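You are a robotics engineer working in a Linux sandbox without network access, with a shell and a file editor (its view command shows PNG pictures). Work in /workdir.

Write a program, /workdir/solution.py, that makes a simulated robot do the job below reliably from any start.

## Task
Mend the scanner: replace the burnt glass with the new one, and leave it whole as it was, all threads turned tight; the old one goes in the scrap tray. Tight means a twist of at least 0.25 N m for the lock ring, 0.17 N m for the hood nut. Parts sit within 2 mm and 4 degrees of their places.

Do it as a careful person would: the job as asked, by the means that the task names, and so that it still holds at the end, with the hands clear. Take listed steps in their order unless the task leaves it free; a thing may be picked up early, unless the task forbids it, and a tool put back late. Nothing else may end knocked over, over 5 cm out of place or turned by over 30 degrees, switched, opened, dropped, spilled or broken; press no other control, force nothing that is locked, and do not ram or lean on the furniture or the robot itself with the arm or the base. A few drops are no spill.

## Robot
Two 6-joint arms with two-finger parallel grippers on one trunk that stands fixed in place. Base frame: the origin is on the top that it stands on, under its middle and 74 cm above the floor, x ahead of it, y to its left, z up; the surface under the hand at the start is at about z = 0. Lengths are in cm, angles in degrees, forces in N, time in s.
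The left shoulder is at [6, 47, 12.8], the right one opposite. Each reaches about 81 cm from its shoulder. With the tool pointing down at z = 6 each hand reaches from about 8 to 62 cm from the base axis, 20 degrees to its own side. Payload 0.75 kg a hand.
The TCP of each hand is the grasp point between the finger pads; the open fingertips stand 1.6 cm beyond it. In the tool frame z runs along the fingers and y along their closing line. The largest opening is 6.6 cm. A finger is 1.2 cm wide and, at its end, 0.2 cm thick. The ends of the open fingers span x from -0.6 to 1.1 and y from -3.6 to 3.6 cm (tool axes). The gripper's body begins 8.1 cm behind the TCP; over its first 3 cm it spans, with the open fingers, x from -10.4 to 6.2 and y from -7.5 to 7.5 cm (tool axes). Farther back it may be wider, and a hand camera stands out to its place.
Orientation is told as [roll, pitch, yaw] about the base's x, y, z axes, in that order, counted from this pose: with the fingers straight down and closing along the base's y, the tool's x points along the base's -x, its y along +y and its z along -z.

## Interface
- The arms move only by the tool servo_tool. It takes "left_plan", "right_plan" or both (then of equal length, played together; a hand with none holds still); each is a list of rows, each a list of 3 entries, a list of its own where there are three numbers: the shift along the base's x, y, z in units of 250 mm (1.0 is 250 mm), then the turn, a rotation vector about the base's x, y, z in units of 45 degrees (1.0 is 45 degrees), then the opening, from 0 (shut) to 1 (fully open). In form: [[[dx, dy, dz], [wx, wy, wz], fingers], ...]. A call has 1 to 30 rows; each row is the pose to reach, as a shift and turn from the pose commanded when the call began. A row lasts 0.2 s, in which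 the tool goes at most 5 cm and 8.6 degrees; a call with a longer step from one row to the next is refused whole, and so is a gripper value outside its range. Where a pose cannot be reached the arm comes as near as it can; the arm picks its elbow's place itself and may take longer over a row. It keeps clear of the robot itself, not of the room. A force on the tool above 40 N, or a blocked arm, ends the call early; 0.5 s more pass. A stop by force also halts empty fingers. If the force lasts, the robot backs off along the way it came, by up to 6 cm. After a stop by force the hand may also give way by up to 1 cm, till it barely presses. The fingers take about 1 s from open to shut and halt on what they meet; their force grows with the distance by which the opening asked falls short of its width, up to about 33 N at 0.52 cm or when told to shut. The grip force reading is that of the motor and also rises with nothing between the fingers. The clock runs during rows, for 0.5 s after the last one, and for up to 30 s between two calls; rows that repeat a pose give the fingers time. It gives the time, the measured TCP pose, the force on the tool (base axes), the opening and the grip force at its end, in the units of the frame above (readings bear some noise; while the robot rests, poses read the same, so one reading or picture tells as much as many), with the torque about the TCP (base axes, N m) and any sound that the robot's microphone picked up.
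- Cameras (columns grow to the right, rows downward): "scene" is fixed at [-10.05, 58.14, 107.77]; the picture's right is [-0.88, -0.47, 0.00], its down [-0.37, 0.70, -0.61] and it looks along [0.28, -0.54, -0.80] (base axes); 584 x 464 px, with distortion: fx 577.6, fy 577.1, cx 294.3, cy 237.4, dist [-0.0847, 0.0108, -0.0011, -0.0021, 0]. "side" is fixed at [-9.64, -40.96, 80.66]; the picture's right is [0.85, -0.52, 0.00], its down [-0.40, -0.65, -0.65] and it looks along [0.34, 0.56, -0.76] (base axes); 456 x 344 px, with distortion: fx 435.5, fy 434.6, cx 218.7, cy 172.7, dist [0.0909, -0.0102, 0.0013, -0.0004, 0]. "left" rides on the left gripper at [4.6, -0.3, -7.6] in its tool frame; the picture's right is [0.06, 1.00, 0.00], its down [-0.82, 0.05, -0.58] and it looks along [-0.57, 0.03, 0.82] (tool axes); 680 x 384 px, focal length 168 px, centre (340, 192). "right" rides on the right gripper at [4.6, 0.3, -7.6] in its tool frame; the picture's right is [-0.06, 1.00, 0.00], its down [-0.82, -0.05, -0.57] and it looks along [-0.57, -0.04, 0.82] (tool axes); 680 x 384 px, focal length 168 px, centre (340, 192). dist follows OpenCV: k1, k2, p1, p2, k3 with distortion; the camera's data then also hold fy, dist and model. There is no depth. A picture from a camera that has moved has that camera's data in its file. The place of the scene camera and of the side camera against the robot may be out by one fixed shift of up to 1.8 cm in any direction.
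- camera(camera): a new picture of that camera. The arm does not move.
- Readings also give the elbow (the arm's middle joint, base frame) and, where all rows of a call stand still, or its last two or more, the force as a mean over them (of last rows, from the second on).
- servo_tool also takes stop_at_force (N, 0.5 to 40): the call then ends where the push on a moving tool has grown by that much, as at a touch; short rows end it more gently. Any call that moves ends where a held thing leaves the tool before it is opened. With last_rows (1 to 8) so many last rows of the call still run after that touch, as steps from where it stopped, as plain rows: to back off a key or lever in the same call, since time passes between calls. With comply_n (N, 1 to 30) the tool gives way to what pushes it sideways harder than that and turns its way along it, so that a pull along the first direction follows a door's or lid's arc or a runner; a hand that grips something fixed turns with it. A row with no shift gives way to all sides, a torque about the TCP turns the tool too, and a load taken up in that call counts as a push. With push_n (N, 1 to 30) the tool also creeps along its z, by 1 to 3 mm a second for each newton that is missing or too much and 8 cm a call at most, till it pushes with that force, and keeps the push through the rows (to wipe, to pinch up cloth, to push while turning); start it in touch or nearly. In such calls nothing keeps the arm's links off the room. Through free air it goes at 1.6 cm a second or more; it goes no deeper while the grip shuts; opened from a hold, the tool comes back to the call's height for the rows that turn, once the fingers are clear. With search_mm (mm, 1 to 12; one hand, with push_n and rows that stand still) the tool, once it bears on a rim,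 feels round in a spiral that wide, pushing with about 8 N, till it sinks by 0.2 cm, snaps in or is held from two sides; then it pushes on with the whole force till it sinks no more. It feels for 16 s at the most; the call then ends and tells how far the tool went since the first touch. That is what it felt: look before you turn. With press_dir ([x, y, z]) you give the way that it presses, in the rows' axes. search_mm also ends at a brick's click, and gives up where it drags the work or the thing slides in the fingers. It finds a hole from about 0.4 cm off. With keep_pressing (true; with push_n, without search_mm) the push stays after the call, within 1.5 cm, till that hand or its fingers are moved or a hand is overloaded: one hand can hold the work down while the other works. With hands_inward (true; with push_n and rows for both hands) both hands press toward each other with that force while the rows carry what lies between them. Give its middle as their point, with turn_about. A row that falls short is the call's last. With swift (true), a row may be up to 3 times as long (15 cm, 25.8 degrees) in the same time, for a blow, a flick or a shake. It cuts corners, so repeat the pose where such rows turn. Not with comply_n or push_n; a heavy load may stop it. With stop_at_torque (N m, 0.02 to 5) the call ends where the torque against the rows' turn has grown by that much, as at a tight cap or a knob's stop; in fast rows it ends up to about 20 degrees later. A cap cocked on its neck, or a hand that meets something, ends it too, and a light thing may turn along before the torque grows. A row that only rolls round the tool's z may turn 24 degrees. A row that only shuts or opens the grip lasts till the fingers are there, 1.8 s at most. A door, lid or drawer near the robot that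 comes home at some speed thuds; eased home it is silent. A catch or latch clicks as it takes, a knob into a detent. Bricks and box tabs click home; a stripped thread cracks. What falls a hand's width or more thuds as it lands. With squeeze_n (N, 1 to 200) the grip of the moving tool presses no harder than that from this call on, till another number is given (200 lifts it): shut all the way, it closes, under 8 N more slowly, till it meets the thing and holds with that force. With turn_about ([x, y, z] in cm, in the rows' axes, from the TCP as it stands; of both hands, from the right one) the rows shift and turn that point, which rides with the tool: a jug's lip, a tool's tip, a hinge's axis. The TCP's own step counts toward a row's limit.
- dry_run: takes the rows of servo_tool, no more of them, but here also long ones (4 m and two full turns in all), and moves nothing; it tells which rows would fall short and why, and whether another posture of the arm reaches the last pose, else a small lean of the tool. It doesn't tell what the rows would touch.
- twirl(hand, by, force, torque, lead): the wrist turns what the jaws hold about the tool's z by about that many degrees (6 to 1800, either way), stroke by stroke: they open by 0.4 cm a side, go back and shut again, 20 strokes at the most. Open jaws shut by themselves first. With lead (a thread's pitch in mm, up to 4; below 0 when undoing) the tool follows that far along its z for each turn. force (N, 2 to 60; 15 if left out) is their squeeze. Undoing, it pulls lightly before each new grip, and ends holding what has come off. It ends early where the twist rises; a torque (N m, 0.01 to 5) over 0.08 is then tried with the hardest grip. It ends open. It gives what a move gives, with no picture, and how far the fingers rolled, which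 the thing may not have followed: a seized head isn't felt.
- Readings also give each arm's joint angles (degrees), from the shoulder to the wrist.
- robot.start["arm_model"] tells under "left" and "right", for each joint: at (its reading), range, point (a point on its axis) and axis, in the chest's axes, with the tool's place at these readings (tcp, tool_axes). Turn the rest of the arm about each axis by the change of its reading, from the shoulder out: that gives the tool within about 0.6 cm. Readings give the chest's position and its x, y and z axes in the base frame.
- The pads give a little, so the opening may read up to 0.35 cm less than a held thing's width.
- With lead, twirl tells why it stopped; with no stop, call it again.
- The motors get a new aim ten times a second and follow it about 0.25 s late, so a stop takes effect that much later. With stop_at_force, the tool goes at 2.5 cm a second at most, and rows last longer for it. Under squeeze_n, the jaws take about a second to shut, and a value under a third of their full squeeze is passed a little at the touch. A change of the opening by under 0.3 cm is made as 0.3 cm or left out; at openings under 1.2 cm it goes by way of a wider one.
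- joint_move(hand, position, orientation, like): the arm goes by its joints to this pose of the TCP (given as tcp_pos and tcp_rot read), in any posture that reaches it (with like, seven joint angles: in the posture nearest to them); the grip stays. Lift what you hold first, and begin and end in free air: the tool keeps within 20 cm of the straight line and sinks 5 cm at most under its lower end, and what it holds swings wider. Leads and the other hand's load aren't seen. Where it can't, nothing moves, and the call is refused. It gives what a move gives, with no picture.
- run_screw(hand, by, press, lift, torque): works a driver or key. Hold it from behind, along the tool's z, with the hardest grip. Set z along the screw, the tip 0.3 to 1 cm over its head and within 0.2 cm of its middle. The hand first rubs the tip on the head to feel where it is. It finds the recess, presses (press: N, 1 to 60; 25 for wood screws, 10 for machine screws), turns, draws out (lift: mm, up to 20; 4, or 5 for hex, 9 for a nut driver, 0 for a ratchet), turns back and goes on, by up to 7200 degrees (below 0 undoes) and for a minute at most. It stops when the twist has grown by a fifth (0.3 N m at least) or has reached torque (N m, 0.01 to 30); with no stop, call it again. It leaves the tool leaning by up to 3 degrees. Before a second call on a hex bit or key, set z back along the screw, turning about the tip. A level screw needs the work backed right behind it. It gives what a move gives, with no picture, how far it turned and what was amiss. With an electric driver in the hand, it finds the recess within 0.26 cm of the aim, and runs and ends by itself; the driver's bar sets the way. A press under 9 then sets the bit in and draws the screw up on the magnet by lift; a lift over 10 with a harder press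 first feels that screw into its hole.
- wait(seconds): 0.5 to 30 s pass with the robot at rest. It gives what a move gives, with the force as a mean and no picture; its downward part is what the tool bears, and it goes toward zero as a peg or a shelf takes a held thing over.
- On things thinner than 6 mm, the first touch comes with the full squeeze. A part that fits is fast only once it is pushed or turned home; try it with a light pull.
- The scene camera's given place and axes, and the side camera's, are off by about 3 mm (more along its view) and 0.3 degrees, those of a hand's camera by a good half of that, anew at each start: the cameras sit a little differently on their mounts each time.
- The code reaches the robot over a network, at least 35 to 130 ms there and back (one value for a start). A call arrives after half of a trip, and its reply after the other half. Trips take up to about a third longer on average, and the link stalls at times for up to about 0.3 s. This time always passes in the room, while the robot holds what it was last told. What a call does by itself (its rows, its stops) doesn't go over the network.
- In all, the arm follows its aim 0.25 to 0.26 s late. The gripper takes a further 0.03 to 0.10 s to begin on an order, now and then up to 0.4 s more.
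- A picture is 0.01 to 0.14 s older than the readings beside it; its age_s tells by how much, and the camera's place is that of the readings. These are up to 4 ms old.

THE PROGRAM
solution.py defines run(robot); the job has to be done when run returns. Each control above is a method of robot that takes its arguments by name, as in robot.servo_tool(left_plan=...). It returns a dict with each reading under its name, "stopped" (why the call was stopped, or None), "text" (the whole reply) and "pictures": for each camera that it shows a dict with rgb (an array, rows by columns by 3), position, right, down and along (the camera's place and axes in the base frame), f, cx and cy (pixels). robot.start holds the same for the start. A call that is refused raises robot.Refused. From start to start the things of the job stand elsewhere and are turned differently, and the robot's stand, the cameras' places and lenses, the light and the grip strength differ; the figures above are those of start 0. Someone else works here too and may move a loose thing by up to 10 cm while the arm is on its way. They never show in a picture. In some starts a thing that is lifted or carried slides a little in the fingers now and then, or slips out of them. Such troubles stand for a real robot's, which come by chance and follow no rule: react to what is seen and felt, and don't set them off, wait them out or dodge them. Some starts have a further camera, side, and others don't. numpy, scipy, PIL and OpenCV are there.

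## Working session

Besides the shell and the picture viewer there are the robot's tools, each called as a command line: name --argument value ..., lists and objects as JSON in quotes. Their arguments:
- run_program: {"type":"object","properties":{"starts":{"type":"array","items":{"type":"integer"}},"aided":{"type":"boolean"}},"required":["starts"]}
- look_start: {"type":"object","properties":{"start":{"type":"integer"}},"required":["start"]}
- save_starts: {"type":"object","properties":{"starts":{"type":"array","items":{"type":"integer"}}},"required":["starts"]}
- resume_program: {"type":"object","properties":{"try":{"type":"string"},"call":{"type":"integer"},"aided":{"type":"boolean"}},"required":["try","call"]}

Start 0 reads:
t: 0.0
left_tcp_pos: [32.95, 12.83, 27.36]
left_tcp_rot: [1.0, 0.8, -0.4]
left_wrist_force: [-0.5, 0.5, -0.3]
left_wrist_torque: [-0.01, 0.03, -0.03]
left_gripper_width: 6.59
left_gripper_force: 0.1
left_joint angles: [51.7, 18.2, 0.0, 56.6, 0.1, 106.5, 51.3]
left_elbow: [15.3, 35.18, 39.5]
right_tcp_pos: [32.6, -13.42, 27.4]
right_tcp_rot: [-0.9, 0.6, 0.5]
right_wrist_force: [-0.1, 0.4, -0.7]
right_wrist_torque: [0.0, 0.0, -0.02]
right_gripper_width: 6.59
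right_gripper_force: 0.0
right_joint angles: [51.6, 16.4, 0.0, 59.2, 0.0, 105.5, 51.1]
right_elbow: [14.79, -35.9, 39.9]
chest position: [0.0, 0.01, 12.8]
chest axes: [[1.0, -0.0002, 0.0], [0.0002, 1.0, 0.0], [0.0, 0.0, 1.0]]
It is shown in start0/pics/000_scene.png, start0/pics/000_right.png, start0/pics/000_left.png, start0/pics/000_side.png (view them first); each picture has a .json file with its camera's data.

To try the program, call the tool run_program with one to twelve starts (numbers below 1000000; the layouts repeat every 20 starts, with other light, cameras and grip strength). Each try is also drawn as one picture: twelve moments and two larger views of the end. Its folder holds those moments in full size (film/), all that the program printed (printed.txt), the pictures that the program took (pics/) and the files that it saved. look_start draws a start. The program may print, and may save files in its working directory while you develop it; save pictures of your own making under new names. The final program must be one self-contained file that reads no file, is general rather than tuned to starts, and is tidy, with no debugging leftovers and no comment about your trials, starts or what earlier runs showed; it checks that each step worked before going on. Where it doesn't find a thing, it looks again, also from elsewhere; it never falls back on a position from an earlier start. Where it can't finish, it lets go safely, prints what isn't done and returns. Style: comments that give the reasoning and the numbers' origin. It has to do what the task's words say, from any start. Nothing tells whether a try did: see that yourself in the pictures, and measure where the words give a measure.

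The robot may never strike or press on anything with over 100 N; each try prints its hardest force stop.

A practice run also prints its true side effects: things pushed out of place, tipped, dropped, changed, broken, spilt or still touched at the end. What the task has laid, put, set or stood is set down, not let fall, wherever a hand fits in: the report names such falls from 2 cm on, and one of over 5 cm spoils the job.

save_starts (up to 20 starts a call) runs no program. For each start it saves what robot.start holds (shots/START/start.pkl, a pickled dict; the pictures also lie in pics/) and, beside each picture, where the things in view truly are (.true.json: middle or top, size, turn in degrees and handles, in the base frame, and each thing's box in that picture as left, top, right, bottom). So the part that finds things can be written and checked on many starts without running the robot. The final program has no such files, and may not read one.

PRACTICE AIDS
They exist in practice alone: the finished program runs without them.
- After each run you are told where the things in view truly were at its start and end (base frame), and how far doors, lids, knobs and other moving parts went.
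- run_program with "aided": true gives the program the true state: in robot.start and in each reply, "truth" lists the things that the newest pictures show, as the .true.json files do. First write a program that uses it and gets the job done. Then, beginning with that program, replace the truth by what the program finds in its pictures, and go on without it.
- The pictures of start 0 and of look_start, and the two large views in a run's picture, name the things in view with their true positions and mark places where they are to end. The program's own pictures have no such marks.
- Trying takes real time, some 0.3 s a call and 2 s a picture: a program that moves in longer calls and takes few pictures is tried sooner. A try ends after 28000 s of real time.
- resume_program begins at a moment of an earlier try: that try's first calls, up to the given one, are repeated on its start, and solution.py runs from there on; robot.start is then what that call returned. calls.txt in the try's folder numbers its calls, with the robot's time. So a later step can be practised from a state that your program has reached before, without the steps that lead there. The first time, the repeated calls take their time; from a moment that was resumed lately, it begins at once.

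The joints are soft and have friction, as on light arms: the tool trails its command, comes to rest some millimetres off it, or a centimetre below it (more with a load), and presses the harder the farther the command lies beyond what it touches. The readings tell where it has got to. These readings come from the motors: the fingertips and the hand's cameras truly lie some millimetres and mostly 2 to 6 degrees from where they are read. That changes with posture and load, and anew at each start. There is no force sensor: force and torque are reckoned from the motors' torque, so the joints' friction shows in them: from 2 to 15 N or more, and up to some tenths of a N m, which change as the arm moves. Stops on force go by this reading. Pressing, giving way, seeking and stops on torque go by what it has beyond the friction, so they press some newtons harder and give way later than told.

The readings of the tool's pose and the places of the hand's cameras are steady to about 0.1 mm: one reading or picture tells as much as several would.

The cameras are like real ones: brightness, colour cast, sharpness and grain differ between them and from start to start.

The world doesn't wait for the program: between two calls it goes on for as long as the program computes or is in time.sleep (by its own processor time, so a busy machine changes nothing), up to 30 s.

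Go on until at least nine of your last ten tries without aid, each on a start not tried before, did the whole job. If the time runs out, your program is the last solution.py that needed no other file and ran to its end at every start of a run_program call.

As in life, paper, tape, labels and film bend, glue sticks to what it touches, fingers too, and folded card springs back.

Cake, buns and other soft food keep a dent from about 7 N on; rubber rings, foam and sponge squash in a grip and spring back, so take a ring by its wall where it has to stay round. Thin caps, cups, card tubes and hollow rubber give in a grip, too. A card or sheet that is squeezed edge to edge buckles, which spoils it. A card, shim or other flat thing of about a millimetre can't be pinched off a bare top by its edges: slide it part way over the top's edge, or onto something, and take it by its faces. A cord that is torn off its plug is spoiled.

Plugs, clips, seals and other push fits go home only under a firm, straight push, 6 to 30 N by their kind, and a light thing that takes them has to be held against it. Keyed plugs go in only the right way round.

```bash
cd /workdir; ls -laR . | head -50; for f in start0/pics/*.json; do echo $f; cat $f; echo; done; nproc; free -g
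```

```text
.:
total 16
drwxr-xr-x  4 agent agent 4096 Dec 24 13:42 .
drwxr-xr-x 22 root  root  4096 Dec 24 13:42 ..
drwxr-xr-x  2 agent agent 4096 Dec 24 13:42 pics
drwxr-xr-x  3 agent agent 4096 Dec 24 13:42 start0

./pics:
total 8
drwxr-xr-x 2 agent agent 4096 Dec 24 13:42 .
drwxr-xr-x 4 agent agent 4096 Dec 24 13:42 ..

./start0:
total 12
drwxr-xr-x 3 agent agent 4096 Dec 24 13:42 .
drwxr-xr-x 4 agent agent 4096 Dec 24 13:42 ..
drwxr-xr-x 2 agent agent 4096 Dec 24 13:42 pics

./start0/pics:
total 1136
drwxr-xr-x 2 agent agent   4096 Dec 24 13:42 .
drwxr-xr-x 3 agent agent   4096 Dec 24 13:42 ..
-rw-r--r-- 1 agent agent    191 Jan  1  1970 000_left.json
-rw-r--r-- 1 agent agent 290783 Jan  1  1970 000_left.png
-rw-r--r-- 1 agent agent    197 Jan  1  1970 000_right.json
-rw-r--r-- 1 agent agent 326949 Jan  1  1970 000_right.png
-rw-r--r-- 1 agent agent    276 Jan  1  1970 000_scene.json
-rw-r--r-- 1 agent agent 292712 Jan  1  1970 000_scene.png
-rw-r--r-- 1 agent agent    274 Jan  1  1970 000_side.json
-rw-r--r-- 1 agent agent 224660 Jan  1  1970 000_side.png
start0/pics/000_left.json
{"position": [28.48, 12.36, 35.01], "right": [-0.054, 0.9984, 0.0171], "down": [0.8245, 0.035, 0.5648], "along": [0.5633, 0.0446, -0.825], "f": 168.4, "cx": 340.0, "cy": 192.0, "age_s": 0.02}
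start0/pics/000_right.json
{"position": [27.93, -13.07, 35.03], "right": [0.0509, 0.9985, -0.0175], "down": [0.8229, -0.032, 0.5672], "along": [0.5658, -0.0433, -0.8234], "f": 168.4, "cx": 340.0, "cy": 192.0, "age_s": 0.029}
start0/pics/000_scene.json
{"position": [-10.05, 58.14, 107.77], "right": [-0.8842, -0.4671, 0.0], "down": [-0.3715, 0.7032, -0.6062], "along": [0.2831, -0.536, -0.7953], "f": 577.6, "cx": 294.3, "cy": 237.4, "fy": 577.1, "dist": [-0.0847, 0.0108, -0.0011, -0.0021, 0], "model": "radial", "age_s": 0.02}
start0/pics/000_side.json
{"position": [-9.64, -40.96, 80.66], "right": [0.8527, -0.5223, 0.0], "down": [-0.3954, -0.6455, -0.6535], "along": [0.3413, 0.5572, -0.757], "f": 435.5, "cx": 218.7, "cy": 172.7, "fy": 434.6, "dist": [0.0909, -0.0102, 0.0013, -0.0004, 0], "model": "radial", "age_s": 0.024}
2
               total        used        free      shared  buff/cache   available
Mem:               3           0           3           0           0           3
Swap:              0           0           0
```

View /workdir/start0/pics/000_scene.png

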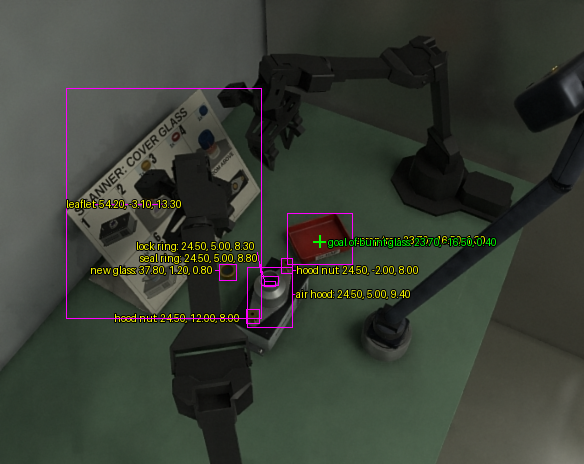

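View /workdir/start0/pics/000_right.png

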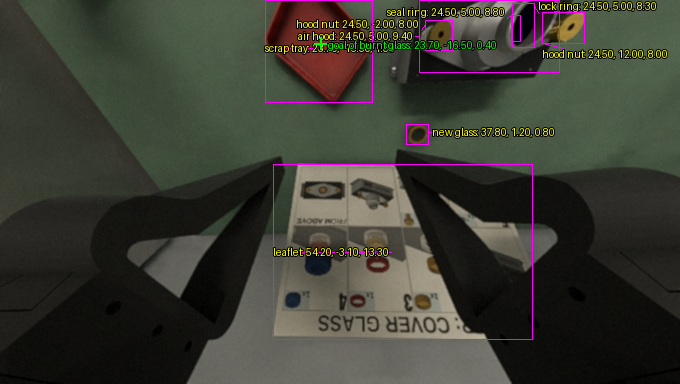

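View /workdir/start0/pics/000_left.png

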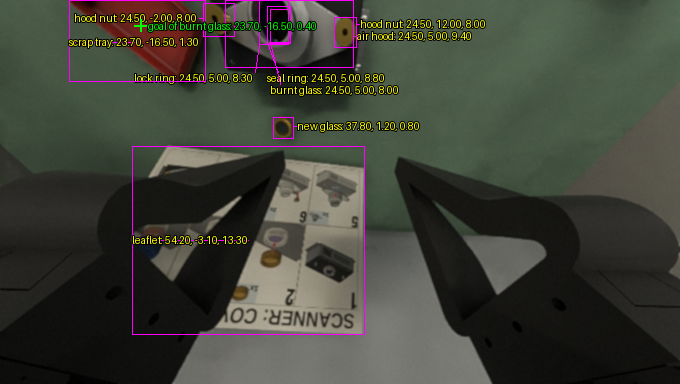

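View /workdir/start0/pics/000_side.png

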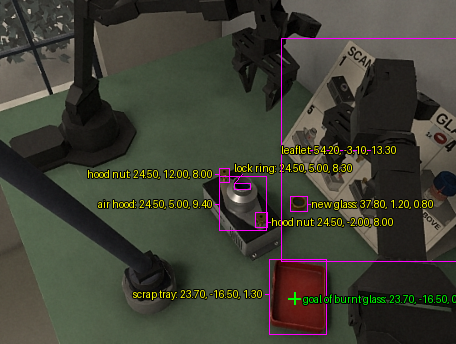

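save_starts --starts '[0,1,2,3,4,5,6,7,8,9,10,11,12,13,14,15,16,17,18,19]'

```text
shots/0: start.pkl, pics/000_scene.true.json, pics/000_right.true.json, pics/000_left.true.json, pics/000_side.true.json
shots/1: start.pkl, pics/000_scene.true.json, pics/000_right.true.json, pics/000_left.true.json, pics/000_side.true.json
shots/2: start.pkl, pics/000_scene.true.json, pics/000_right.true.json, pics/000_left.true.json, pics/000_side.true.json
shots/3: start.pkl, pics/000_scene.true.json, pics/000_right.true.json, pics/000_left.true.json, pics/000_side.true.json
shots/4: start.pkl, pics/000_scene.true.json, pics/000_right.true.json, pics/000_left.true.json, pics/000_side.true.json
shots/5: start.pkl, pics/000_scene.true.json, pics/000_right.true.json, pics/000_left.true.json, pics/000_side.true.json
shots/6: start.pkl, pics/000_scene.true.json, pics/000_right.true.json, pics/000_left.true.json, pics/000_side.true.json
shots/7: start.pkl, pics/000_scene.true.json, pics/000_right.true.json, pics/000_left.true.json, pics/000_side.true.json
shots/8: start.pkl, pics/000_scene.true.json, pics/000_right.true.json, pics/000_left.true.json, pics/000_side.true.json
shots/9: start.pkl, pics/000_scene.true.json, pics/000_right.true.json, pics/000_left.true.json, pics/000_side.true.json
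shots/10: start.pkl, pics/000_scene.true.json, pics/000_right.true.json, pics/000_left.true.json, pics/000_side.true.json
shots/11: start.pkl, pics/000_scene.true.json, pics/000_right.true.json, pics/000_left.true.json, pics/000_side.true.json
shots/12: start.pkl, pics/000_scene.true.json, pics/000_right.true.json, pics/000_left.true.json, pics/000_side.true.json
shots/13: start.pkl, pics/000_scene.true.json, pics/000_right.true.json, pics/000_left.true.json, pics/000_side.true.json
shots/14: start.pkl, pics/000_scene.true.json, pics/000_right.true.json, pics/000_left.true.json, pics/000_side.true.json
shots/15: start.pkl, pics/000_scene.true.json, pics/000_right.true.json, pics/000_left.true.json, pics/000_side.true.json
shots/16: start.pkl, pics/000_scene.true.json, pics/000_right.true.json, pics/000_left.true.json, pics/000_side.true.json
shots/17: start.pkl, pics/000_scene.true.json, pics/000_right.true.json, pics/000_left.true.json, pics/000_side.true.json
shots/18: start.pkl, pics/000_scene.true.json, pics/000_right.true.json, pics/000_left.true.json, pics/000_side.true.json
shots/19: start.pkl, pics/000_scene.true.json, pics/000_right.true.json, pics/000_left.true.json, pics/000_side.true.json
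```

```bash
cd /workdir; ls shots/0 shots/0/pics; cat shots/0/pics/000_scene.true.json; echo; cat shots/0/pics/000_left.true.json; echo; python3 -c "
import pickle
d=pickle.load(open('shots/0/start.pkl','rb'))
for k,v in d.items():
    if k=='pictures':
        for c,p in v.items(): print(c,{kk:(vv if kk!='rgb' else vv.shape) for kk,vv in p.items()})
    else: print(k,repr(v))
"; python3 --version; pip list 2>/dev/null
```

```text
shots/0:
pics
start.pkl

shots/0/pics:
000_left.json
000_left.png
000_left.true.json
000_right.json
000_right.png
000_right.true.json
000_scene.json
000_scene.png
000_scene.true.json
000_side.json
000_side.png
000_side.true.json
{"time_s": 0.0, "things": [{"name": "new glass", "centre": [37.8, 1.2, 0.8], "size": [3.6, 3.6, 1.5], "yaw": -105.0, "tilt": 0, "foot_top_z": [0.0, 1.5], "box": [219, 264, 236, 280]}, {"name": "seal ring", "centre": [24.5, 5.0, 8.8], "size": [4.2, 4.2, 1.0], "yaw": -90.0, "tilt": 0, "foot_top_z": [8.3, 9.3], "box": [264, 281, 275, 286]}, {"name": "air hood", "centre": [24.5, 5.0, 9.4], "size": [16.4, 6.5, 6.4], "yaw": -90.0, "tilt": 0, "foot_top_z": [6.2, 12.6], "box": [247, 267, 292, 327]}, {"name": "lock ring", "centre": [24.5, 5.0, 8.3], "size": [5.4, 5.4, 2.5], "yaw": -90.0, "tilt": 0, "foot_top_z": [7.1, 9.6], "box": [261, 276, 278, 285]}, {"name": "hood nut", "centre": [24.5, 12.0, 8.0], "size": [2.4, 2.4, 2.8], "yaw": -90.0, "tilt": 0, "foot_top_z": [6.6, 9.4], "box": [246, 309, 259, 323]}, {"name": "hood nut", "centre": [24.5, -2.0, 8.0], "size": [2.4, 2.4, 2.8], "yaw": -90.0, "tilt": 0, "foot_top_z": [6.6, 9.4], "box": [281, 258, 292, 273]}, {"name": "burnt glass", "centre": [24.5, 5.0, 8.0], "size": [3.6, 3.6, 1.5], "yaw": -90.0, "tilt": 0, "foot_top_z": [7.3, 8.8]}, {"name": "scrap tray", "top": [23.7, -16.5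, 0.4], "size": [12.4, 9.4], "yaw": -131.0}, {"name": "scrap tray", "centre": [23.7, -16.5, 1.3], "size": [13.0, 10.0, 2.6], "yaw": -131.0, "tilt": 0, "foot_top_z": [0.0, 2.6], "box": [287, 213, 352, 264]}, {"name": "leaflet", "centre": [54.2, -3.1, 13.3], "size": [42.0, 19.3, 26.5], "yaw": -93.0, "tilt": 0, "foot_top_z": [0.0, 26.5], "box": [66, 88, 261, 318]}]}
{"time_s": 0.0, "things": [{"name": "new glass", "centre": [37.8, 1.2, 0.8], "size": [3.6, 3.6, 1.5], "yaw": -105.0, "tilt": 0, "foot_top_z": [0.0, 1.5], "box": [273, 117, 293, 138]}, {"name": "seal ring", "centre": [24.5, 5.0, 8.8], "size": [4.2, 4.2, 1.0], "yaw": -90.0, "tilt": 0, "foot_top_z": [8.3, 9.3], "box": [267, 6, 290, 43]}, {"name": "air hood", "centre": [24.5, 5.0, 9.4], "size": [16.4, 6.5, 6.4], "yaw": -90.0, "tilt": 0, "foot_top_z": [6.2, 12.6], "box": [225, 0, 353, 67]}, {"name": "lock ring", "centre": [24.5, 5.0, 8.3], "size": [5.4, 5.4, 2.5], "yaw": -90.0, "tilt": 0, "foot_top_z": [7.1, 9.6], "box": [259, 0, 288, 44]}, {"name": "hood nut", "centre": [24.5, 12.0, 8.0], "size": [2.4, 2.4, 2.8], "yaw": -90.0, "tilt": 0, "foot_top_z": [6.6, 9.4], "box": [334, 17, 356, 47]}, {"name": "hood nut", "centre": [24.5, -2.0, 8.0], "size": [2.4, 2.4, 2.8], "yaw": -90.0, "tilt": 0, "foot_top_z": [6.6, 9.4], "box": [203, 3, 234, 36]}, {"name": "burnt glass", "centre": [24.5, 5.0, 8.0], "size": [3.6, 3.6, 1.5], "yaw": -90.0, "tilt": 0, "foot_top_z": [7.3, 8.8], "box": [270, 9, 290, 42]}, {"name": "scrap tray", "top": [23.7, -16.5, 0.4], "size": [12.4, 9.4], "yaw": -131.0}, {"name": "scrap tray", "centre": [23.7, -16.5, 1.3], "size": [13.0, 10.0, 2.6], "yaw": -131.0, "tilt": 0, "foot_top_z": [0.0, 2.6], "box": [69, 0, 205, 81]}, {"name": "leaflet", "centre": [54.2, -3.1, 13.3], "size": [42.0, 19.3, 26.5], "yaw":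 -93.0, "tilt": 0, "foot_top_z": [0.0, 26.5], "box": [132, 146, 364, 334]}]}
stopped None
text 't: 0.0\nleft_tcp_pos: [32.95, 12.83, 27.36]\nleft_tcp_rot: [1.0, 0.8, -0.4]\nleft_wrist_force: [-0.5, 0.5, -0.3]\nleft_wrist_torque: [-0.01, 0.03, -0.03]\nleft_gripper_width: 6.59\nleft_gripper_force: 0.1\nleft_joint angles: [51.7, 18.2, 0.0, 56.6, 0.1, 106.5, 51.3]\nleft_elbow: [15.3, 35.18, 39.5]\nright_tcp_pos: [32.6, -13.42, 27.4]\nright_tcp_rot: [-0.9, 0.6, 0.5]\nright_wrist_force: [-0.1, 0.4, -0.7]\nright_wrist_torque: [0.0, 0.0, -0.02]\nright_gripper_width: 6.59\nright_gripper_force: 0.0\nright_joint angles: [51.6, 16.4, 0.0, 59.2, 0.0, 105.5, 51.1]\nright_elbow: [14.79, -35.9, 39.9]\nchest position: [0.0, 0.01, 12.8]\nchest axes: [[1.0, -0.0002, 0.0], [0.0002, 1.0, 0.0], [0.0, 0.0, 1.0]]'
t 0.0
left_tcp_pos [32.95, 12.83, 27.36]
left_tcp_rot [1.0, 0.8, -0.4]
left_wrist_force [-0.5, 0.5, -0.3]
left_wrist_torque [-0.01, 0.03, -0.03]
left_gripper_width 6.59
left_gripper_force 0.1
left_joint angles [51.7, 18.2, 0.0, 56.6, 0.1, 106.5, 51.3]
left_elbow [15.3, 35.18, 39.5]
right_tcp_pos [32.6, -13.42, 27.4]
right_tcp_rot [-0.9, 0.6, 0.5]
right_wrist_force [-0.1, 0.4, -0.7]
right_wrist_torque [0.0, 0.0, -0.02]
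right_gripper_width 6.59
right_gripper_force 0.0
right_joint angles [51.6, 16.4, 0.0, 59.2, 0.0, 105.5, 51.1]
right_elbow [14.79, -35.9, 39.9]
chest position [0.0, 0.01, 12.8]
chest axes [[1.0, -0.0002, 0.0], [0.0002, 1.0, 0.0], [0.0, 0.0, 1.0]]
scene {'position': array([-10.05,  58.14, 107.77]), 'right': array([-0.8842, -0.4671,  0.    ]), 'down': array([-0.3715,  0.7032, -0.6062]), 'along': array([ 0.2831, -0.536 , -0.7953]), 'f': 577.6, 'cx': 294.3, 'cy': 237.4, 'fy': 577.1, 'dist': array([-0.0847,  0.0108, -0.0011, -0.0021,  0.    ]), 'model': 'radial', 'age_s': 0.02, 'rgb': (464, 584, 3)}
right {'position': array([ 27.93, -13.07,  35.03]), 'right': array([ 0.0509,  0.9985, -0.0175]), 'down': array([ 0.8229, -0.032 ,  0.5672]), 'along': array([ 0.5658, -0.0433, -0.8234]), 'f': 168.4, 'cx': 340.0, 'cy': 192.0, 'age_s': 0.029, 'rgb': (384, 680, 3)}
left {'position': array([28.48, 12.36, 35.01]), 'right': array([-0.054 ,  0.9984,  0.0171]), 'down': array([0.8245, 0.035 , 0.5648]), 'along': array([ 0.5633,  0.0446, -0.825 ]), 'f': 168.4, 'cx': 340.0, 'cy': 192.0, 'age_s': 0.02, 'rgb': (384, 680, 3)}
side {'position': array([ -9.64, -40.96,  80.66]), 'right': array([ 0.8527, -0.5223,  0.    ]), 'down': array([-0.3954, -0.6455, -0.6535]), 'along': array([ 0.3413,  0.5572, -0.757 ]), 'f': 435.5, 'cx': 218.7, 'cy': 172.7, 'fy': 434.6, 'dist': array([ 0.0909, -0.0102,  0.0013, -0.0004,  0.    ]), 'model': 'radial', 'age_s': 0.024, 'rgb': (344, 456, 3)}
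arm_model {'left': {'at': [51.73, 18.17, 0.0, 56.62, 0.06, 106.47, 51.33], 'range': [[-175.0, 175.0], [-104.0, 70.0], [0.0, 0.0], [2.0, 178.0], [-175.0, 175.0], [-105.0, 126.0], [-175.0, 175.0]], 'point': [[6.0, 47.0, -4.8], [6.0, 47.0, 0.0], [6.0, 47.0, 0.0], [15.3, 35.21, 26.65], [27.25, 20.06, 31.89], [33.23, 12.49, 34.52], [33.08, 12.66, 24.05]], 'axis': [[0.0, 0.0, -1.0], [0.7851, 0.6194, 0.0], [0.0, 0.0, 0.0], [0.7851, 0.6194, 0.0], [-0.5977, 0.7576, -0.2622], [0.7852, 0.6192, -0.0011], [0.0145, -0.0167, 0.9998]], 'slides': [False, False, False, False, False, False, False], 'tcp': [32.95, 12.82, 14.55], 'tool_axes': [[-0.9999, 0.0064, 0.0138], [0.0066, 0.9998, 0.0166], [-0.0137, 0.0167, -0.9998]]}, 'right': {'at': [51.64, 16.42, 0.0, 59.19, -0.05, 105.55, 51.11], 'range': [[-175.0, 175.0], [-104.0, 70.0], [0.0, 0.0], [2.0, 178.0], [-175.0, 175.0], [-105.0, 126.0], [-175.0, 175.0]], 'point': [[6.0, -47.0, -4.8], [6.0, -47.0, 0.0], [6.0, -47.0, 0.0], [14.81, -35.87, 27.1], [26.83, -20.68, 32.07], [32.85, -13.09, 34.55], [32.72, -13.26, 24.08]], 'axis': [[0.0, 0.0, 1.0], [-0.7841, 0.6206, 0.0], [0.0, 0.0, 0.0], [-0.7841, 0.6206, 0.0], [0.6012, 0.7595, 0.2485], [-0.784, 0.6208, -0.0008], [-0.0119, -0.0164, -0.9998]], 'slides': [False, False, False, False, False, False, False], 'tcp': [32.62, -13.41, 14.58], 'tool_axes': [[-0.9999, -0.0082, 0.0112], [-0.0083, 0.9998, -0.0163], [-0.0111, -0.0164, -0.9998]]}}
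Python 3.13.15
```

```bash
cd /workdir; python3 -c "
import json,pickle,numpy as np,scipy,cv2
print(np.__version__,scipy.__version__,cv2.__version__)
for s in range(20):
    d=pickle.load(open(f'shots/{s}/start.pkl','rb'))
    th={}
    for c in d['pictures']:
        for t in json.load(open(f'shots/{s}/pics/000_{c}.true.json'))['things']:
            if 'centre' in t: th[(t['name'],tuple(t['centre']))]=t
    print(s,list(d['pictures']),d['left_tcp_pos'],d['right_tcp_pos'],d['arm_model']['left']['point'][1],d['chest position'], [ (p['rgb'].shape[:2],p['f']) for p in d['pictures'].values()])
    for k,t in sorted(th.items()): print('    ',t['name'],t['centre'],t['size'],t['yaw'],t['foot_top_z'])
" | head -220
```

```text
2.3.5 1.16.1 4.12.0
0 ['scene', 'right', 'left', 'side'] [32.95, 12.83, 27.36] [32.6, -13.42, 27.4] [6.0, 47.0, 0.0] [0.0, 0.01, 12.8] [((464, 584), 577.6), ((384, 680), 168.4), ((384, 680), 168.4), ((344, 456), 435.5)]
     air hood [24.5, 5.0, 9.4] [16.4, 6.5, 6.4] -90.0 [6.2, 12.6]
     burnt glass [24.5, 5.0, 8.0] [3.6, 3.6, 1.5] -90.0 [7.3, 8.8]
     hood nut [24.5, -2.0, 8.0] [2.4, 2.4, 2.8] -90.0 [6.6, 9.4]
     hood nut [24.5, 12.0, 8.0] [2.4, 2.4, 2.8] -90.0 [6.6, 9.4]
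     leaflet [54.2, -3.1, 13.3] [42.0, 19.3, 26.5] -93.0 [0.0, 26.5]
     lock ring [24.5, 5.0, 8.3] [5.4, 5.4, 2.5] -90.0 [7.1, 9.6]
     new glass [37.8, 1.2, 0.8] [3.6, 3.6, 1.5] -105.0 [0.0, 1.5]
     scrap tray [23.7, -16.5, 1.3] [13.0, 10.0, 2.6] -131.0 [0.0, 2.6]
     seal ring [24.5, 5.0, 8.8] [4.2, 4.2, 1.0] -90.0 [8.3, 9.3]
1 ['scene', 'right', 'left', 'side'] [28.17, 6.48, 27.25] [32.91, -25.89, 27.5] [6.0, 47.0, 0.0] [0.01, 0.0, 12.8] [((464, 584), 576.1), ((384, 680), 168.4), ((384, 680), 168.4), ((344, 456), 423.8)]
     air hood [19.5, -5.0, 9.4] [16.4, 6.5, 6.4] -90.0 [6.2, 12.6]
     burnt glass [19.5, -5.0, 8.0] [3.6, 3.6, 1.5] -90.0 [7.3, 8.8]
     hood nut [19.5, -12.0, 8.0] [2.4, 2.4, 2.8] -90.0 [6.6, 9.4]
     hood nut [19.5, 2.0, 8.0] [2.4, 2.4, 2.8] -90.0 [6.6, 9.4]
     leaflet [43.5, 3.4, 13.3] [42.0, 19.3, 26.5] -103.0 [0.0, 26.5]
     lock ring [19.5, -5.0, 8.3] [5.4, 5.4, 2.5] -90.0 [7.1, 9.6]
     new glass [18.7, 15.1, 0.8] [3.6, 3.6, 1.5] -151.0 [0.0, 1.5]
     scrap tray [37.2, -36.4, 1.3] [13.0, 10.0, 2.6] -76.0 [0.0, 2.6]
     seal ring [19.5, -5.0, 8.8] [4.2, 4.2, 1.0] -90.0 [8.3, 9.3]
2 ['scene', 'right', 'left', 'side'] [31.6, 27.43, 27.47] [28.45, -4.07, 27.27] [6.0, 47.0, 0.0] [-0.0, 0.0, 12.79] [((464, 584), 563.8), ((384, 680), 168.4), ((384, 680), 168.4), ((344, 456), 441.4)]
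     air hood [14.5, 5.0, 9.4] [16.4, 6.5, 6.4] -90.0 [6.2, 12.6]
     burnt glass [14.5, 5.0, 8.0] [3.6, 3.6, 1.5] -90.0 [7.3, 8.8]
     hood nut [14.5, -2.0, 8.0] [2.4, 2.4, 2.8] -90.0 [6.6, 9.4]
     hood nut [14.5, 12.0, 8.0] [2.4, 2.4, 2.8] -90.0 [6.6, 9.4]
     leaflet [37.5, 8.1, 13.3] [42.0, 19.3, 26.5] -108.0 [0.0, 26.5]
     lock ring [14.5, 5.0, 8.3] [5.4, 5.4, 2.5] -90.0 [7.1, 9.6]
     new glass [17.2, 23.1, 0.8] [3.6, 3.6, 1.5] 24.0 [0.0, 1.5]
     scrap tray [13.8, -20.8, 1.3] [13.0, 10.0, 2.6] -100.0 [0.0, 2.6]
     seal ring [14.5, 5.0, 8.8] [4.2, 4.2, 1.0] -90.0 [8.3, 9.3]
3 ['scene', 'right', 'left', 'side'] [34.86, 36.89, 27.51] [28.61, -3.01, 27.29] [6.0, 47.0, 0.0] [-0.01, 0.01, 12.8] [((464, 584), 577.6), ((384, 680), 168.4), ((384, 680), 168.4), ((344, 456), 428.0)]
     air hood [24.5, 10.0, 9.4] [16.4, 6.5, 6.4] -90.0 [6.2, 12.6]
     burnt glass [24.5, 10.0, 8.0] [3.6, 3.6, 1.5] -90.0 [7.3, 8.8]
     hood nut [24.5, 3.0, 8.0] [2.4, 2.4, 2.8] -90.0 [6.6, 9.4]
     hood nut [24.5, 17.0, 8.0] [2.4, 2.4, 2.8] -90.0 [6.6, 9.4]
     leaflet [50.9, 16.4, 13.3] [42.0, 19.3, 26.5] -96.0 [0.0, 26.5]
     lock ring [24.5, 10.0, 8.3] [5.4, 5.4, 2.5] -90.0 [7.1, 9.6]
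     new glass [18.3, 28.1, 0.8] [3.6, 3.6, 1.5] 143.0 [0.0, 1.5]
     scrap tray [24.0, -22.3, 1.3] [13.0, 10.0, 2.6] -67.0 [0.0, 2.6]
     seal ring [24.5, 10.0, 8.8] [4.2, 4.2, 1.0] -90.0 [8.3, 9.3]
4 ['scene', 'right', 'left', 'side'] [26.95, 10.69, 30.76] [32.54, -13.72, 27.37] [6.0, 47.0, 0.0] [0.01, -0.0, 12.8] [((464, 584), 577.6), ((384, 680), 168.4), ((384, 680), 168.4), ((344, 456), 468.0)]
     air hood [24.5, 0.0, 9.4] [16.4, 6.5, 6.4] -90.0 [6.2, 12.6]
     burnt glass [24.5, 0.0, 8.0] [3.6, 3.6, 1.5] -90.0 [7.3, 8.8]
     hood nut [24.5, -7.0, 8.0] [2.4, 2.4, 2.8] -90.0 [6.6, 9.4]
     hood nut [24.5, 7.0, 8.0] [2.4, 2.4, 2.8] -90.0 [6.6, 9.4]
     leaflet [49.4, 9.5, 13.3] [42.0, 19.3, 26.5] -100.0 [0.0, 26.5]
     lock ring [24.5, 0.0, 8.3] [5.4, 5.4, 2.5] -90.0 [7.1, 9.6]
     new glass [31.6, 24.2, 0.8] [3.6, 3.6, 1.5] -156.0 [0.0, 1.5]
     scrap tray [44.7, -24.7, 1.3] [13.0, 10.0, 2.6] -120.0 [0.0, 2.6]
     seal ring [24.5, 0.0, 8.8] [4.2, 4.2, 1.0] -90.0 [8.3, 9.3]
5 ['scene', 'right', 'left', 'side'] [27.92, 7.32, 27.31] [31.35, -16.21, 27.37] [6.0, 47.0, 0.0] [-0.0, 0.01, 12.81] [((464, 584), 577.6), ((384, 680), 168.4), ((384, 680), 168.4), ((344, 456), 468.0)]
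     air hood [14.5, 0.0, 9.4] [16.4, 6.5, 6.4] -90.0 [6.2, 12.6]
     burnt glass [14.5, 0.0, 8.0] [3.6, 3.6, 1.5] -90.0 [7.3, 8.8]
     hood nut [14.5, -7.0, 8.0] [2.4, 2.4, 2.8] -90.0 [6.6, 9.4]
     hood nut [14.5, 7.0, 8.0] [2.4, 2.4, 2.8] -90.0 [6.6, 9.4]
     leaflet [38.9, 16.8, 13.3] [42.0, 19.3, 26.5] -101.0 [0.0, 26.5]
     lock ring [14.5, 0.0, 8.3] [5.4, 5.4, 2.5] -90.0 [7.1, 9.6]
     new glass [11.0, 13.7, 0.8] [3.6, 3.6, 1.5] -162.0 [0.0, 1.5]
     scrap tray [35.0, -25.0, 1.3] [13.0, 10.0, 2.6] -86.0 [0.0, 2.6]
     seal ring [14.5, 0.0, 8.8] [4.2, 4.2, 1.0] -90.0 [8.3, 9.3]
6 ['scene', 'right', 'left', 'side'] [31.86, 27.15, 27.46] [30.05, -47.02, 32.4] [6.0, 47.0, 0.0] [0.0, 0.01, 12.81] [((464, 584), 538.3), ((384, 680), 168.4), ((384, 680), 168.4), ((344, 456), 468.0)]
     air hood [29.5, 10.0, 9.4] [16.4, 6.5, 6.4] -90.0 [6.2, 12.6]
     burnt glass [29.5, 10.0, 8.0] [3.6, 3.6, 1.5] -90.0 [7.3, 8.8]
     hood nut [29.5, 3.0, 8.0] [2.4, 2.4, 2.8] -90.0 [6.6, 9.4]
     hood nut [29.5, 17.0, 8.0] [2.4, 2.4, 2.8] -90.0 [6.6, 9.4]
     leaflet [53.4, 23.9, 13.3] [42.0, 19.3, 26.5] -71.0 [0.0, 26.5]
     lock ring [29.5, 10.0, 8.3] [5.4, 5.4, 2.5] -90.0 [7.1, 9.6]
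     new glass [11.7, 22.7, 0.8] [3.6, 3.6, 1.5] -103.0 [0.0, 1.5]
     scrap tray [31.3, -20.1, 1.3] [13.0, 10.0, 2.6] -111.0 [0.0, 2.6]
     seal ring [29.5, 10.0, 8.8] [4.2, 4.2, 1.0] -90.0 [8.3, 9.3]
7 ['scene', 'right', 'left', 'side'] [30.05, 18.72, 27.45] [33.26, -11.85, 27.35] [6.0, 47.0, 0.0] [-0.01, 0.01, 12.81] [((464, 584), 556.1), ((384, 680), 168.4), ((384, 680), 168.4), ((344, 456), 468.0)]
     air hood [29.5, 5.0, 9.4] [16.4, 6.5, 6.4] -90.0 [6.2, 12.6]
     burnt glass [29.5, 5.0, 8.0] [3.6, 3.6, 1.5] -90.0 [7.3, 8.8]
     hood nut [29.5, -2.0, 8.0] [2.4, 2.4, 2.8] -90.0 [6.6, 9.4]
     hood nut [29.5, 12.0, 8.0] [2.4, 2.4, 2.8] -90.0 [6.6, 9.4]
     leaflet [54.4, 18.2, 13.3] [42.0, 19.3, 26.5] -91.0 [0.0, 26.5]
     lock ring [29.5, 5.0, 8.3] [5.4, 5.4, 2.5] -90.0 [7.1, 9.6]
     new glass [20.5, 9.0, 0.8] [3.6, 3.6, 1.5] -71.0 [0.0, 1.5]
     scrap tray [29.6, -16.6, 1.3] [13.0, 10.0, 2.6] -148.0 [0.0, 2.6]
     seal ring [29.5, 5.0, 8.8] [4.2, 4.2, 1.0] -90.0 [8.3, 9.3]
8 ['scene', 'right', 'left', 'side'] [32.91, 12.75, 27.29] [30.58, -17.77, 27.43] [6.0, 47.0, 0.0] [0.01, -0.0, 12.8] [((464, 584), 569.5), ((384, 680), 168.4), ((384, 680), 168.4), ((344, 456), 468.0)]
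     air hood [19.5, 0.0, 9.4] [16.4, 6.5, 6.4] -90.0 [6.2, 12.6]
     burnt glass [19.5, 0.0, 8.0] [3.6, 3.6, 1.5] -90.0 [7.3, 8.8]
     hood nut [19.5, -7.0, 8.0] [2.4, 2.4, 2.8] -90.0 [6.6, 9.4]
     hood nut [19.5, 7.0, 8.0] [2.4, 2.4, 2.8] -90.0 [6.6, 9.4]
     leaflet [45.0, 1.1, 13.3] [42.0, 19.3, 26.5] -81.0 [0.0, 26.5]
     lock ring [19.5, 0.0, 8.3] [5.4, 5.4, 2.5] -90.0 [7.1, 9.6]
     new glass [21.2, 16.2, 0.8] [3.6, 3.6, 1.5] 74.0 [0.0, 1.5]
     scrap tray [19.9, -31.1, 1.3] [13.0, 10.0, 2.6] -78.0 [0.0, 2.6]
     seal ring [19.5, 0.0, 8.8] [4.2, 4.2, 1.0] -90.0 [8.3, 9.3]
9 ['scene', 'right', 'left', 'side'] [39.87, 39.25, 27.41] [30.01, -47.06, 32.4] [6.0, 47.0, 0.0] [-0.02, 0.01, 12.81] [((464, 584), 432.3), ((384, 680), 168.4), ((384, 680), 168.4), ((344, 456), 317.8)]
     air hood [14.5, 5.0, 9.4] [16.4, 6.5, 6.4] -90.0 [6.2, 12.6]
     burnt glass [14.5, 5.0, 8.0] [3.6, 3.6, 1.5] -90.0 [7.3, 8.8]
     hood nut [14.5, -2.0, 8.0] [2.4, 2.4, 2.8] -90.0 [6.6, 9.4]
     hood nut [14.5, 12.0, 8.0] [2.4, 2.4, 2.8] -90.0 [6.6, 9.4]
     leaflet [43.0, 20.2, 13.3] [42.0, 19.3, 26.5] -87.0 [0.0, 26.5]
     lock ring [14.5, 5.0, 8.3] [5.4, 5.4, 2.5] -90.0 [7.1, 9.6]
     new glass [13.0, 32.7, 0.8] [3.6, 3.6, 1.5] 48.0 [0.0, 1.5]
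     scrap tray [25.9, -21.2, 1.3] [13.0, 10.0, 2.6] -92.0 [0.0, 2.6]
10 ['scene', 'right', 'left', 'side'] [28.23, 30.95, 35.69] [30.02, -47.04, 32.39] [6.0, 47.0, 0.0] [-0.01, 0.01, 12.79] [((464, 584), 577.6), ((384, 680), 168.4), ((384, 680), 168.4), ((344, 456), 315.1)]
     air hood [14.5, 10.0, 9.4] [16.4, 6.5, 6.4] -90.0 [6.2, 12.6]
     burnt glass [14.5, 10.0, 8.0] [3.6, 3.6, 1.5] -90.0 [7.3, 8.8]
     hood nut [14.5, 3.0, 8.0] [2.4, 2.4, 2.8] -90.0 [6.6, 9.4]
     hood nut [14.5, 17.0, 8.0] [2.4, 2.4, 2.8] -90.0 [6.6, 9.4]
     leaflet [39.5, 13.8, 13.3] [42.0, 19.3, 26.5] -94.0 [0.0, 26.5]
     lock ring [14.5, 10.0, 8.3] [5.4, 5.4, 2.5] -90.0 [7.1, 9.6]
     new glass [0.9, 19.3, 0.8] [3.6, 3.6, 1.5] -155.0 [0.0, 1.5]
     scrap tray [29.4, -18.3, 1.3] [13.0, 10.0, 2.6] -104.0 [0.0, 2.6]
11 ['scene', 'right', 'left', 'side'] [32.72, 40.88, 33.19] [30.03, -47.0, 32.41] [6.0, 47.0, 0.0] [0.01, -0.0, 12.8] [((464, 584), 431.1), ((384, 680), 168.4), ((384, 680), 168.4), ((344, 456), 389.6)]
     air hood [14.5, 10.0, 9.4] [16.4, 6.5, 6.4] -90.0 [6.2, 12.6]
     burnt glass [14.5, 10.0, 8.0] [3.6, 3.6, 1.5] -90.0 [7.3, 8.8]
     hood nut [14.5, 3.0, 8.0] [2.4, 2.4, 2.8] -90.0 [6.6, 9.4]
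     hood nut [14.5, 17.0, 8.0] [2.4, 2.4, 2.8] -90.0 [6.6, 9.4]
     leaflet [38.7, 15.7, 13.3] [42.0, 19.3, 26.5] -101.0 [0.0, 26.5]
     lock ring [14.5, 10.0, 8.3] [5.4, 5.4, 2.5] -90.0 [7.1, 9.6]
     new glass [14.8, 26.6, 0.8] [3.6, 3.6, 1.5] -142.0 [0.0, 1.5]
     scrap tray [29.9, -21.3, 1.3] [13.0, 10.0, 2.6] -110.0 [0.0, 2.6]
12 ['scene', 'right', 'left', 'side'] [30.1, 41.87, 31.7] [30.04, -46.97, 32.4] [6.0, 47.0, 0.0] [0.01, -0.01, 12.81] [((464, 584), 577.6), ((384, 680), 168.4), ((384, 680), 168.4), ((344, 456), 318.9)]
     air hood [14.5, 10.0, 9.4] [16.4, 6.5, 6.4] -90.0 [6.2, 12.6]
     hood nut [14.5, 3.0, 8.0] [2.4, 2.4, 2.8] -90.0 [6.6, 9.4]
     hood nut [14.5, 17.0, 8.0] [2.4, 2.4, 2.8] -90.0 [6.6, 9.4]
     leaflet [43.6, 24.8, 13.3] [42.0, 19.3, 26.5] -91.0 [0.0, 26.5]
     lock ring [14.5, 10.0, 8.3] [5.4, 5.4, 2.5] -90.0 [7.1, 9.6]
     new glass [23.7, 34.9, 0.8] [3.6, 3.6, 1.5] -151.0 [0.0, 1.5]
     scrap tray [31.3, -21.8, 1.3] [13.0, 10.0, 2.6] -77.0 [0.0, 2.6]
13 ['scene', 'right', 'left', 'side'] [37.14, 36.02, 27.48] [30.08, -47.02, 32.41] [6.0, 47.0, 0.0] [0.0, -0.0, 12.79] [((464, 584), 430.2), ((384, 680), 168.4), ((384, 680), 168.4), ((344, 456), 393.8)]
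     air hood [24.5, 5.0, 9.4] [16.4, 6.5, 6.4] -90.0 [6.2, 12.6]
     burnt glass [24.5, 5.0, 8.0] [3.6, 3.6, 1.5] -90.0 [7.3, 8.8]
     hood nut [24.5, -2.0, 8.0] [2.4, 2.4, 2.8] -90.0 [6.6, 9.4]
     hood nut [24.5, 12.0, 8.0] [2.4, 2.4, 2.8] -90.0 [6.6, 9.4]
     leaflet [46.8, 18.8, 13.3] [42.0, 19.3, 26.5] -89.0 [0.0, 26.5]
     lock ring [24.5, 5.0, 8.3] [5.4, 5.4, 2.5] -90.0 [7.1, 9.6]
     new glass [31.8, 33.8, 0.8] [3.6, 3.6, 1.5] 56.0 [0.0, 1.5]
14 ['scene', 'right', 'left', 'side'] [32.38, 14.12, 27.36] [26.9, -10.36, 30.61] [6.0, 47.0, 0.0] [0.0, -0.01, 12.8] [((464, 584), 516.7), ((384, 680), 168.4), ((384, 680), 168.4), ((344, 456), 468.0)]
     air hood [34.5, 0.0, 9.4] [16.4, 6.5, 6.4] -90.0 [6.2, 12.6]
     burnt glass [34.5, 0.0, 8.0] [3.6, 3.6, 1.5] -90.0 [7.3, 8.8]
     hood nut [34.5, -7.0, 8.0] [2.4, 2.4, 2.8] -90.0 [6.6, 9.4]
     hood nut [34.5, 7.0, 8.0] [2.4, 2.4, 2.8] -90.0 [6.6, 9.4]
     leaflet [60.5, 7.3, 13.3] [42.0, 19.3, 26.5] -96.0 [0.0, 26.5]
     lock ring [34.5, 0.0, 8.3] [5.4, 5.4, 2.5] -90.0 [7.1, 9.6]
     new glass [27.0, 27.0, 0.8] [3.6, 3.6, 1.5] -175.0 [0.0, 1.5]
     scrap tray [47.3, -32.2, 1.3] [13.0, 10.0, 2.6] -80.0 [0.0, 2.6]
     seal ring [34.5, 0.0, 8.8] [4.2, 4.2, 1.0] -90.0 [8.3, 9.3]
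15 ['scene', 'right', 'left', 'side'] [27.35, 9.46, 29.88] [31.83, -15.27, 27.37] [6.0, 47.0, 0.0] [0.01, -0.0, 12.8] [((464, 584), 577.6), ((384, 680), 168.4), ((384, 680), 168.4), ((344, 456), 408.1)]
     air hood [24.5, 0.0, 9.4] [16.4, 6.5, 6.4] -90.0 [6.2, 12.6]
     burnt glass [24.5, 0.0, 8.0] [3.6, 3.6, 1.5] -90.0 [7.3, 8.8]
     hood nut [24.5, -7.0, 8.0] [2.4, 2.4, 2.8] -90.0 [6.6, 9.4]
     hood nut [24.5, 7.0, 8.0] [2.4, 2.4, 2.8] -90.0 [6.6, 9.4]
     leaflet [55.1, 4.2, 13.3] [42.0, 19.3, 26.5] -91.0 [0.0, 26.5]
     lock ring [24.5, 0.0, 8.3] [5.4, 5.4, 2.5] -90.0 [7.1, 9.6]
     new glass [13.9, 1.8, 0.8] [3.6, 3.6, 1.5] -151.0 [0.0, 1.5]
     scrap tray [27.9, -19.0, 1.3] [13.0, 10.0, 2.6] -93.0 [0.0, 2.6]
     seal ring [24.5, 0.0, 8.8] [4.2, 4.2, 1.0] -90.0 [8.3, 9.3]
16 ['scene', 'right', 'left', 'side'] [40.18, 44.75, 27.46] [30.04, -46.96, 32.42] [6.0, 47.0, 0.0] [-0.01, -0.01, 12.8] [((464, 584), 444.3), ((384, 680), 168.4), ((384, 680), 168.4), ((344, 456), 468.0)]
     air hood [19.5, 10.0, 9.4] [16.4, 6.5, 6.4] -90.0 [6.2, 12.6]
     burnt glass [19.5, 10.0, 8.0] [3.6, 3.6, 1.5] -90.0 [7.3, 8.8]
     hood nut [19.5, 3.0, 8.0] [2.4, 2.4, 2.8] -90.0 [6.6, 9.4]
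     hood nut [19.5, 17.0, 8.0] [2.4, 2.4, 2.8] -90.0 [6.6, 9.4]
     leaflet [43.7, 20.5, 13.3] [42.0, 19.3, 26.5] -73.0 [0.0, 26.5]
     lock ring [19.5, 10.0, 8.3] [5.4, 5.4, 2.5] -90.0 [7.1, 9.6]
     new glass [4.0, 12.8, 0.8] [3.6, 3.6, 1.5] -156.0 [0.0, 1.5]
17 ['scene', 'right', 'left', 'side'] [29.43, 19.74, 27.46] [30.05, -46.98, 32.38] [6.0, 47.0, 0.0] [0.01, 0.01, 12.8] [((464, 584), 550.4), ((384, 680), 168.4), ((384, 680), 168.4), ((344, 456), 468.0)]
     air hood [24.5, 10.0, 9.4] [16.4, 6.5, 6.4] -90.0 [6.2, 12.6]
     burnt glass [24.5, 10.0, 8.0] [3.6, 3.6, 1.5] -90.0 [7.3, 8.8]
     hood nut [24.5, 3.0, 8.0] [2.4, 2.4, 2.8] -90.0 [6.6, 9.4]
     hood nut [24.5, 17.0, 8.0] [2.4, 2.4, 2.8] -90.0 [6.6, 9.4]
     leaflet [52.5, 17.5, 13.3] [42.0, 19.3, 26.5] -84.0 [0.0, 26.5]
     lock ring [24.5, 10.0, 8.3] [5.4, 5.4, 2.5] -90.0 [7.1, 9.6]
     new glass [11.1, 15.4, 0.8] [3.6, 3.6, 1.5] -43.0 [0.0, 1.5]
     scrap tray [19.9, -22.5, 1.3] [13.0, 10.0, 2.6] -70.0 [0.0, 2.6]
     seal ring [24.5, 10.0, 8.8] [4.2, 4.2, 1.0] -90.0 [8.3, 9.3]
18 ['scene', 'right', 'left', 'side'] [32.58, 13.69, 27.35] [27.22, -9.33, 27.34] [6.0, 47.0, 0.0] [-0.0, -0.01, 12.8] [((464, 584), 524.5), ((384, 680), 168.4), ((384, 680), 168.4), ((344, 456), 432.8)]
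     air hood [29.5, 0.0, 9.4] [16.4, 6.5, 6.4] -90.0 [6.2, 12.6]
     burnt glass [29.5, 0.0, 8.0] [3.6, 3.6, 1.5] -90.0 [7.3, 8.8]
     hood nut [29.5, -7.0, 8.0] [2.4, 2.4, 2.8] -90.0 [6.6, 9.4]
     hood nut [29.5, 7.0, 8.0] [2.4, 2.4, 2.8] -90.0 [6.6, 9.4]
     leaflet [47.1, 4.0, 13.3] [42.0, 19.3, 26.5] -81.0 [0.0, 26.5]
     lock ring [29.5, 0.0, 8.3] [5.4, 5.4, 2.5] -90.0 [7.1, 9.6]
     new glass [21.2, 30.0, 0.8] [3.6, 3.6, 1.5] 28.0 [0.0, 1.5]
     scrap tray [28.7, -33.8, 1.3] [13.0, 10.0, 2.6] -117.0 [0.0, 2.6]
     seal ring [29.5, 0.0, 8.8] [4.2, 4.2, 1.0] -90.0 [8.3, 9.3]
19 ['scene', 'right', 'left', 'side'] [35.38, 29.09, 27.48] [28.32, -4.87, 27.24] [6.0, 47.0, 0.0] [-0.0, 0.01, 12.8] [((464, 584), 457.6), ((384, 680), 168.4), ((384, 680), 168.4), ((344, 456), 447.7)]
     air hood [14.5, 5.0, 9.4] [16.4, 6.5, 6.4] -90.0 [6.2, 12.6]
     burnt glass [14.5, 5.0, 8.0] [3.6, 3.6, 1.5] -90.0 [7.3, 8.8]
     hood nut [14.5, -2.0, 8.0] [2.4, 2.4, 2.8] -90.0 [6.6, 9.4]
     hood nut [14.5, 12.0, 8.0] [2.4, 2.4, 2.8] -90.0 [6.6, 9.4]
     leaflet [39.4, 7.0, 13.3] [42.0, 19.3, 26.5] -91.0 [0.0, 26.5]
     lock ring [14.5, 5.0, 8.3] [5.4, 5.4, 2.5] -90.0 [7.1, 9.6]
     new glass [9.5, 19.6, 0.8] [3.6, 3.6, 1.5] 42.0 [0.0, 1.5]
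     scrap tray [14.1, -21.4, 1.3] [13.0, 10.0, 2.6] -95.0 [0.0, 2.6]
     seal ring [14.5, 5.0, 8.8] [4.2, 4.2, 1.0] -90.0 [8.3, 9.3]
```

```bash
cd /workdir; mkdir -p tmp; python3 -c "
from PIL import Image
import numpy as np
ims=[Image.open(f'shots/{s}/pics/000_scene.png').convert('RGB') for s in range(20)]
for k in range(2):
    W=Image.new('RGB',(584*3,464*3))
    for i in range(9):
        j=k*9+i
        W.paste(ims[j],((i%3)*584,(i//3)*464))
    W.save(f'tmp/scenes{k}.png')
"
```

```text
(no output)
```

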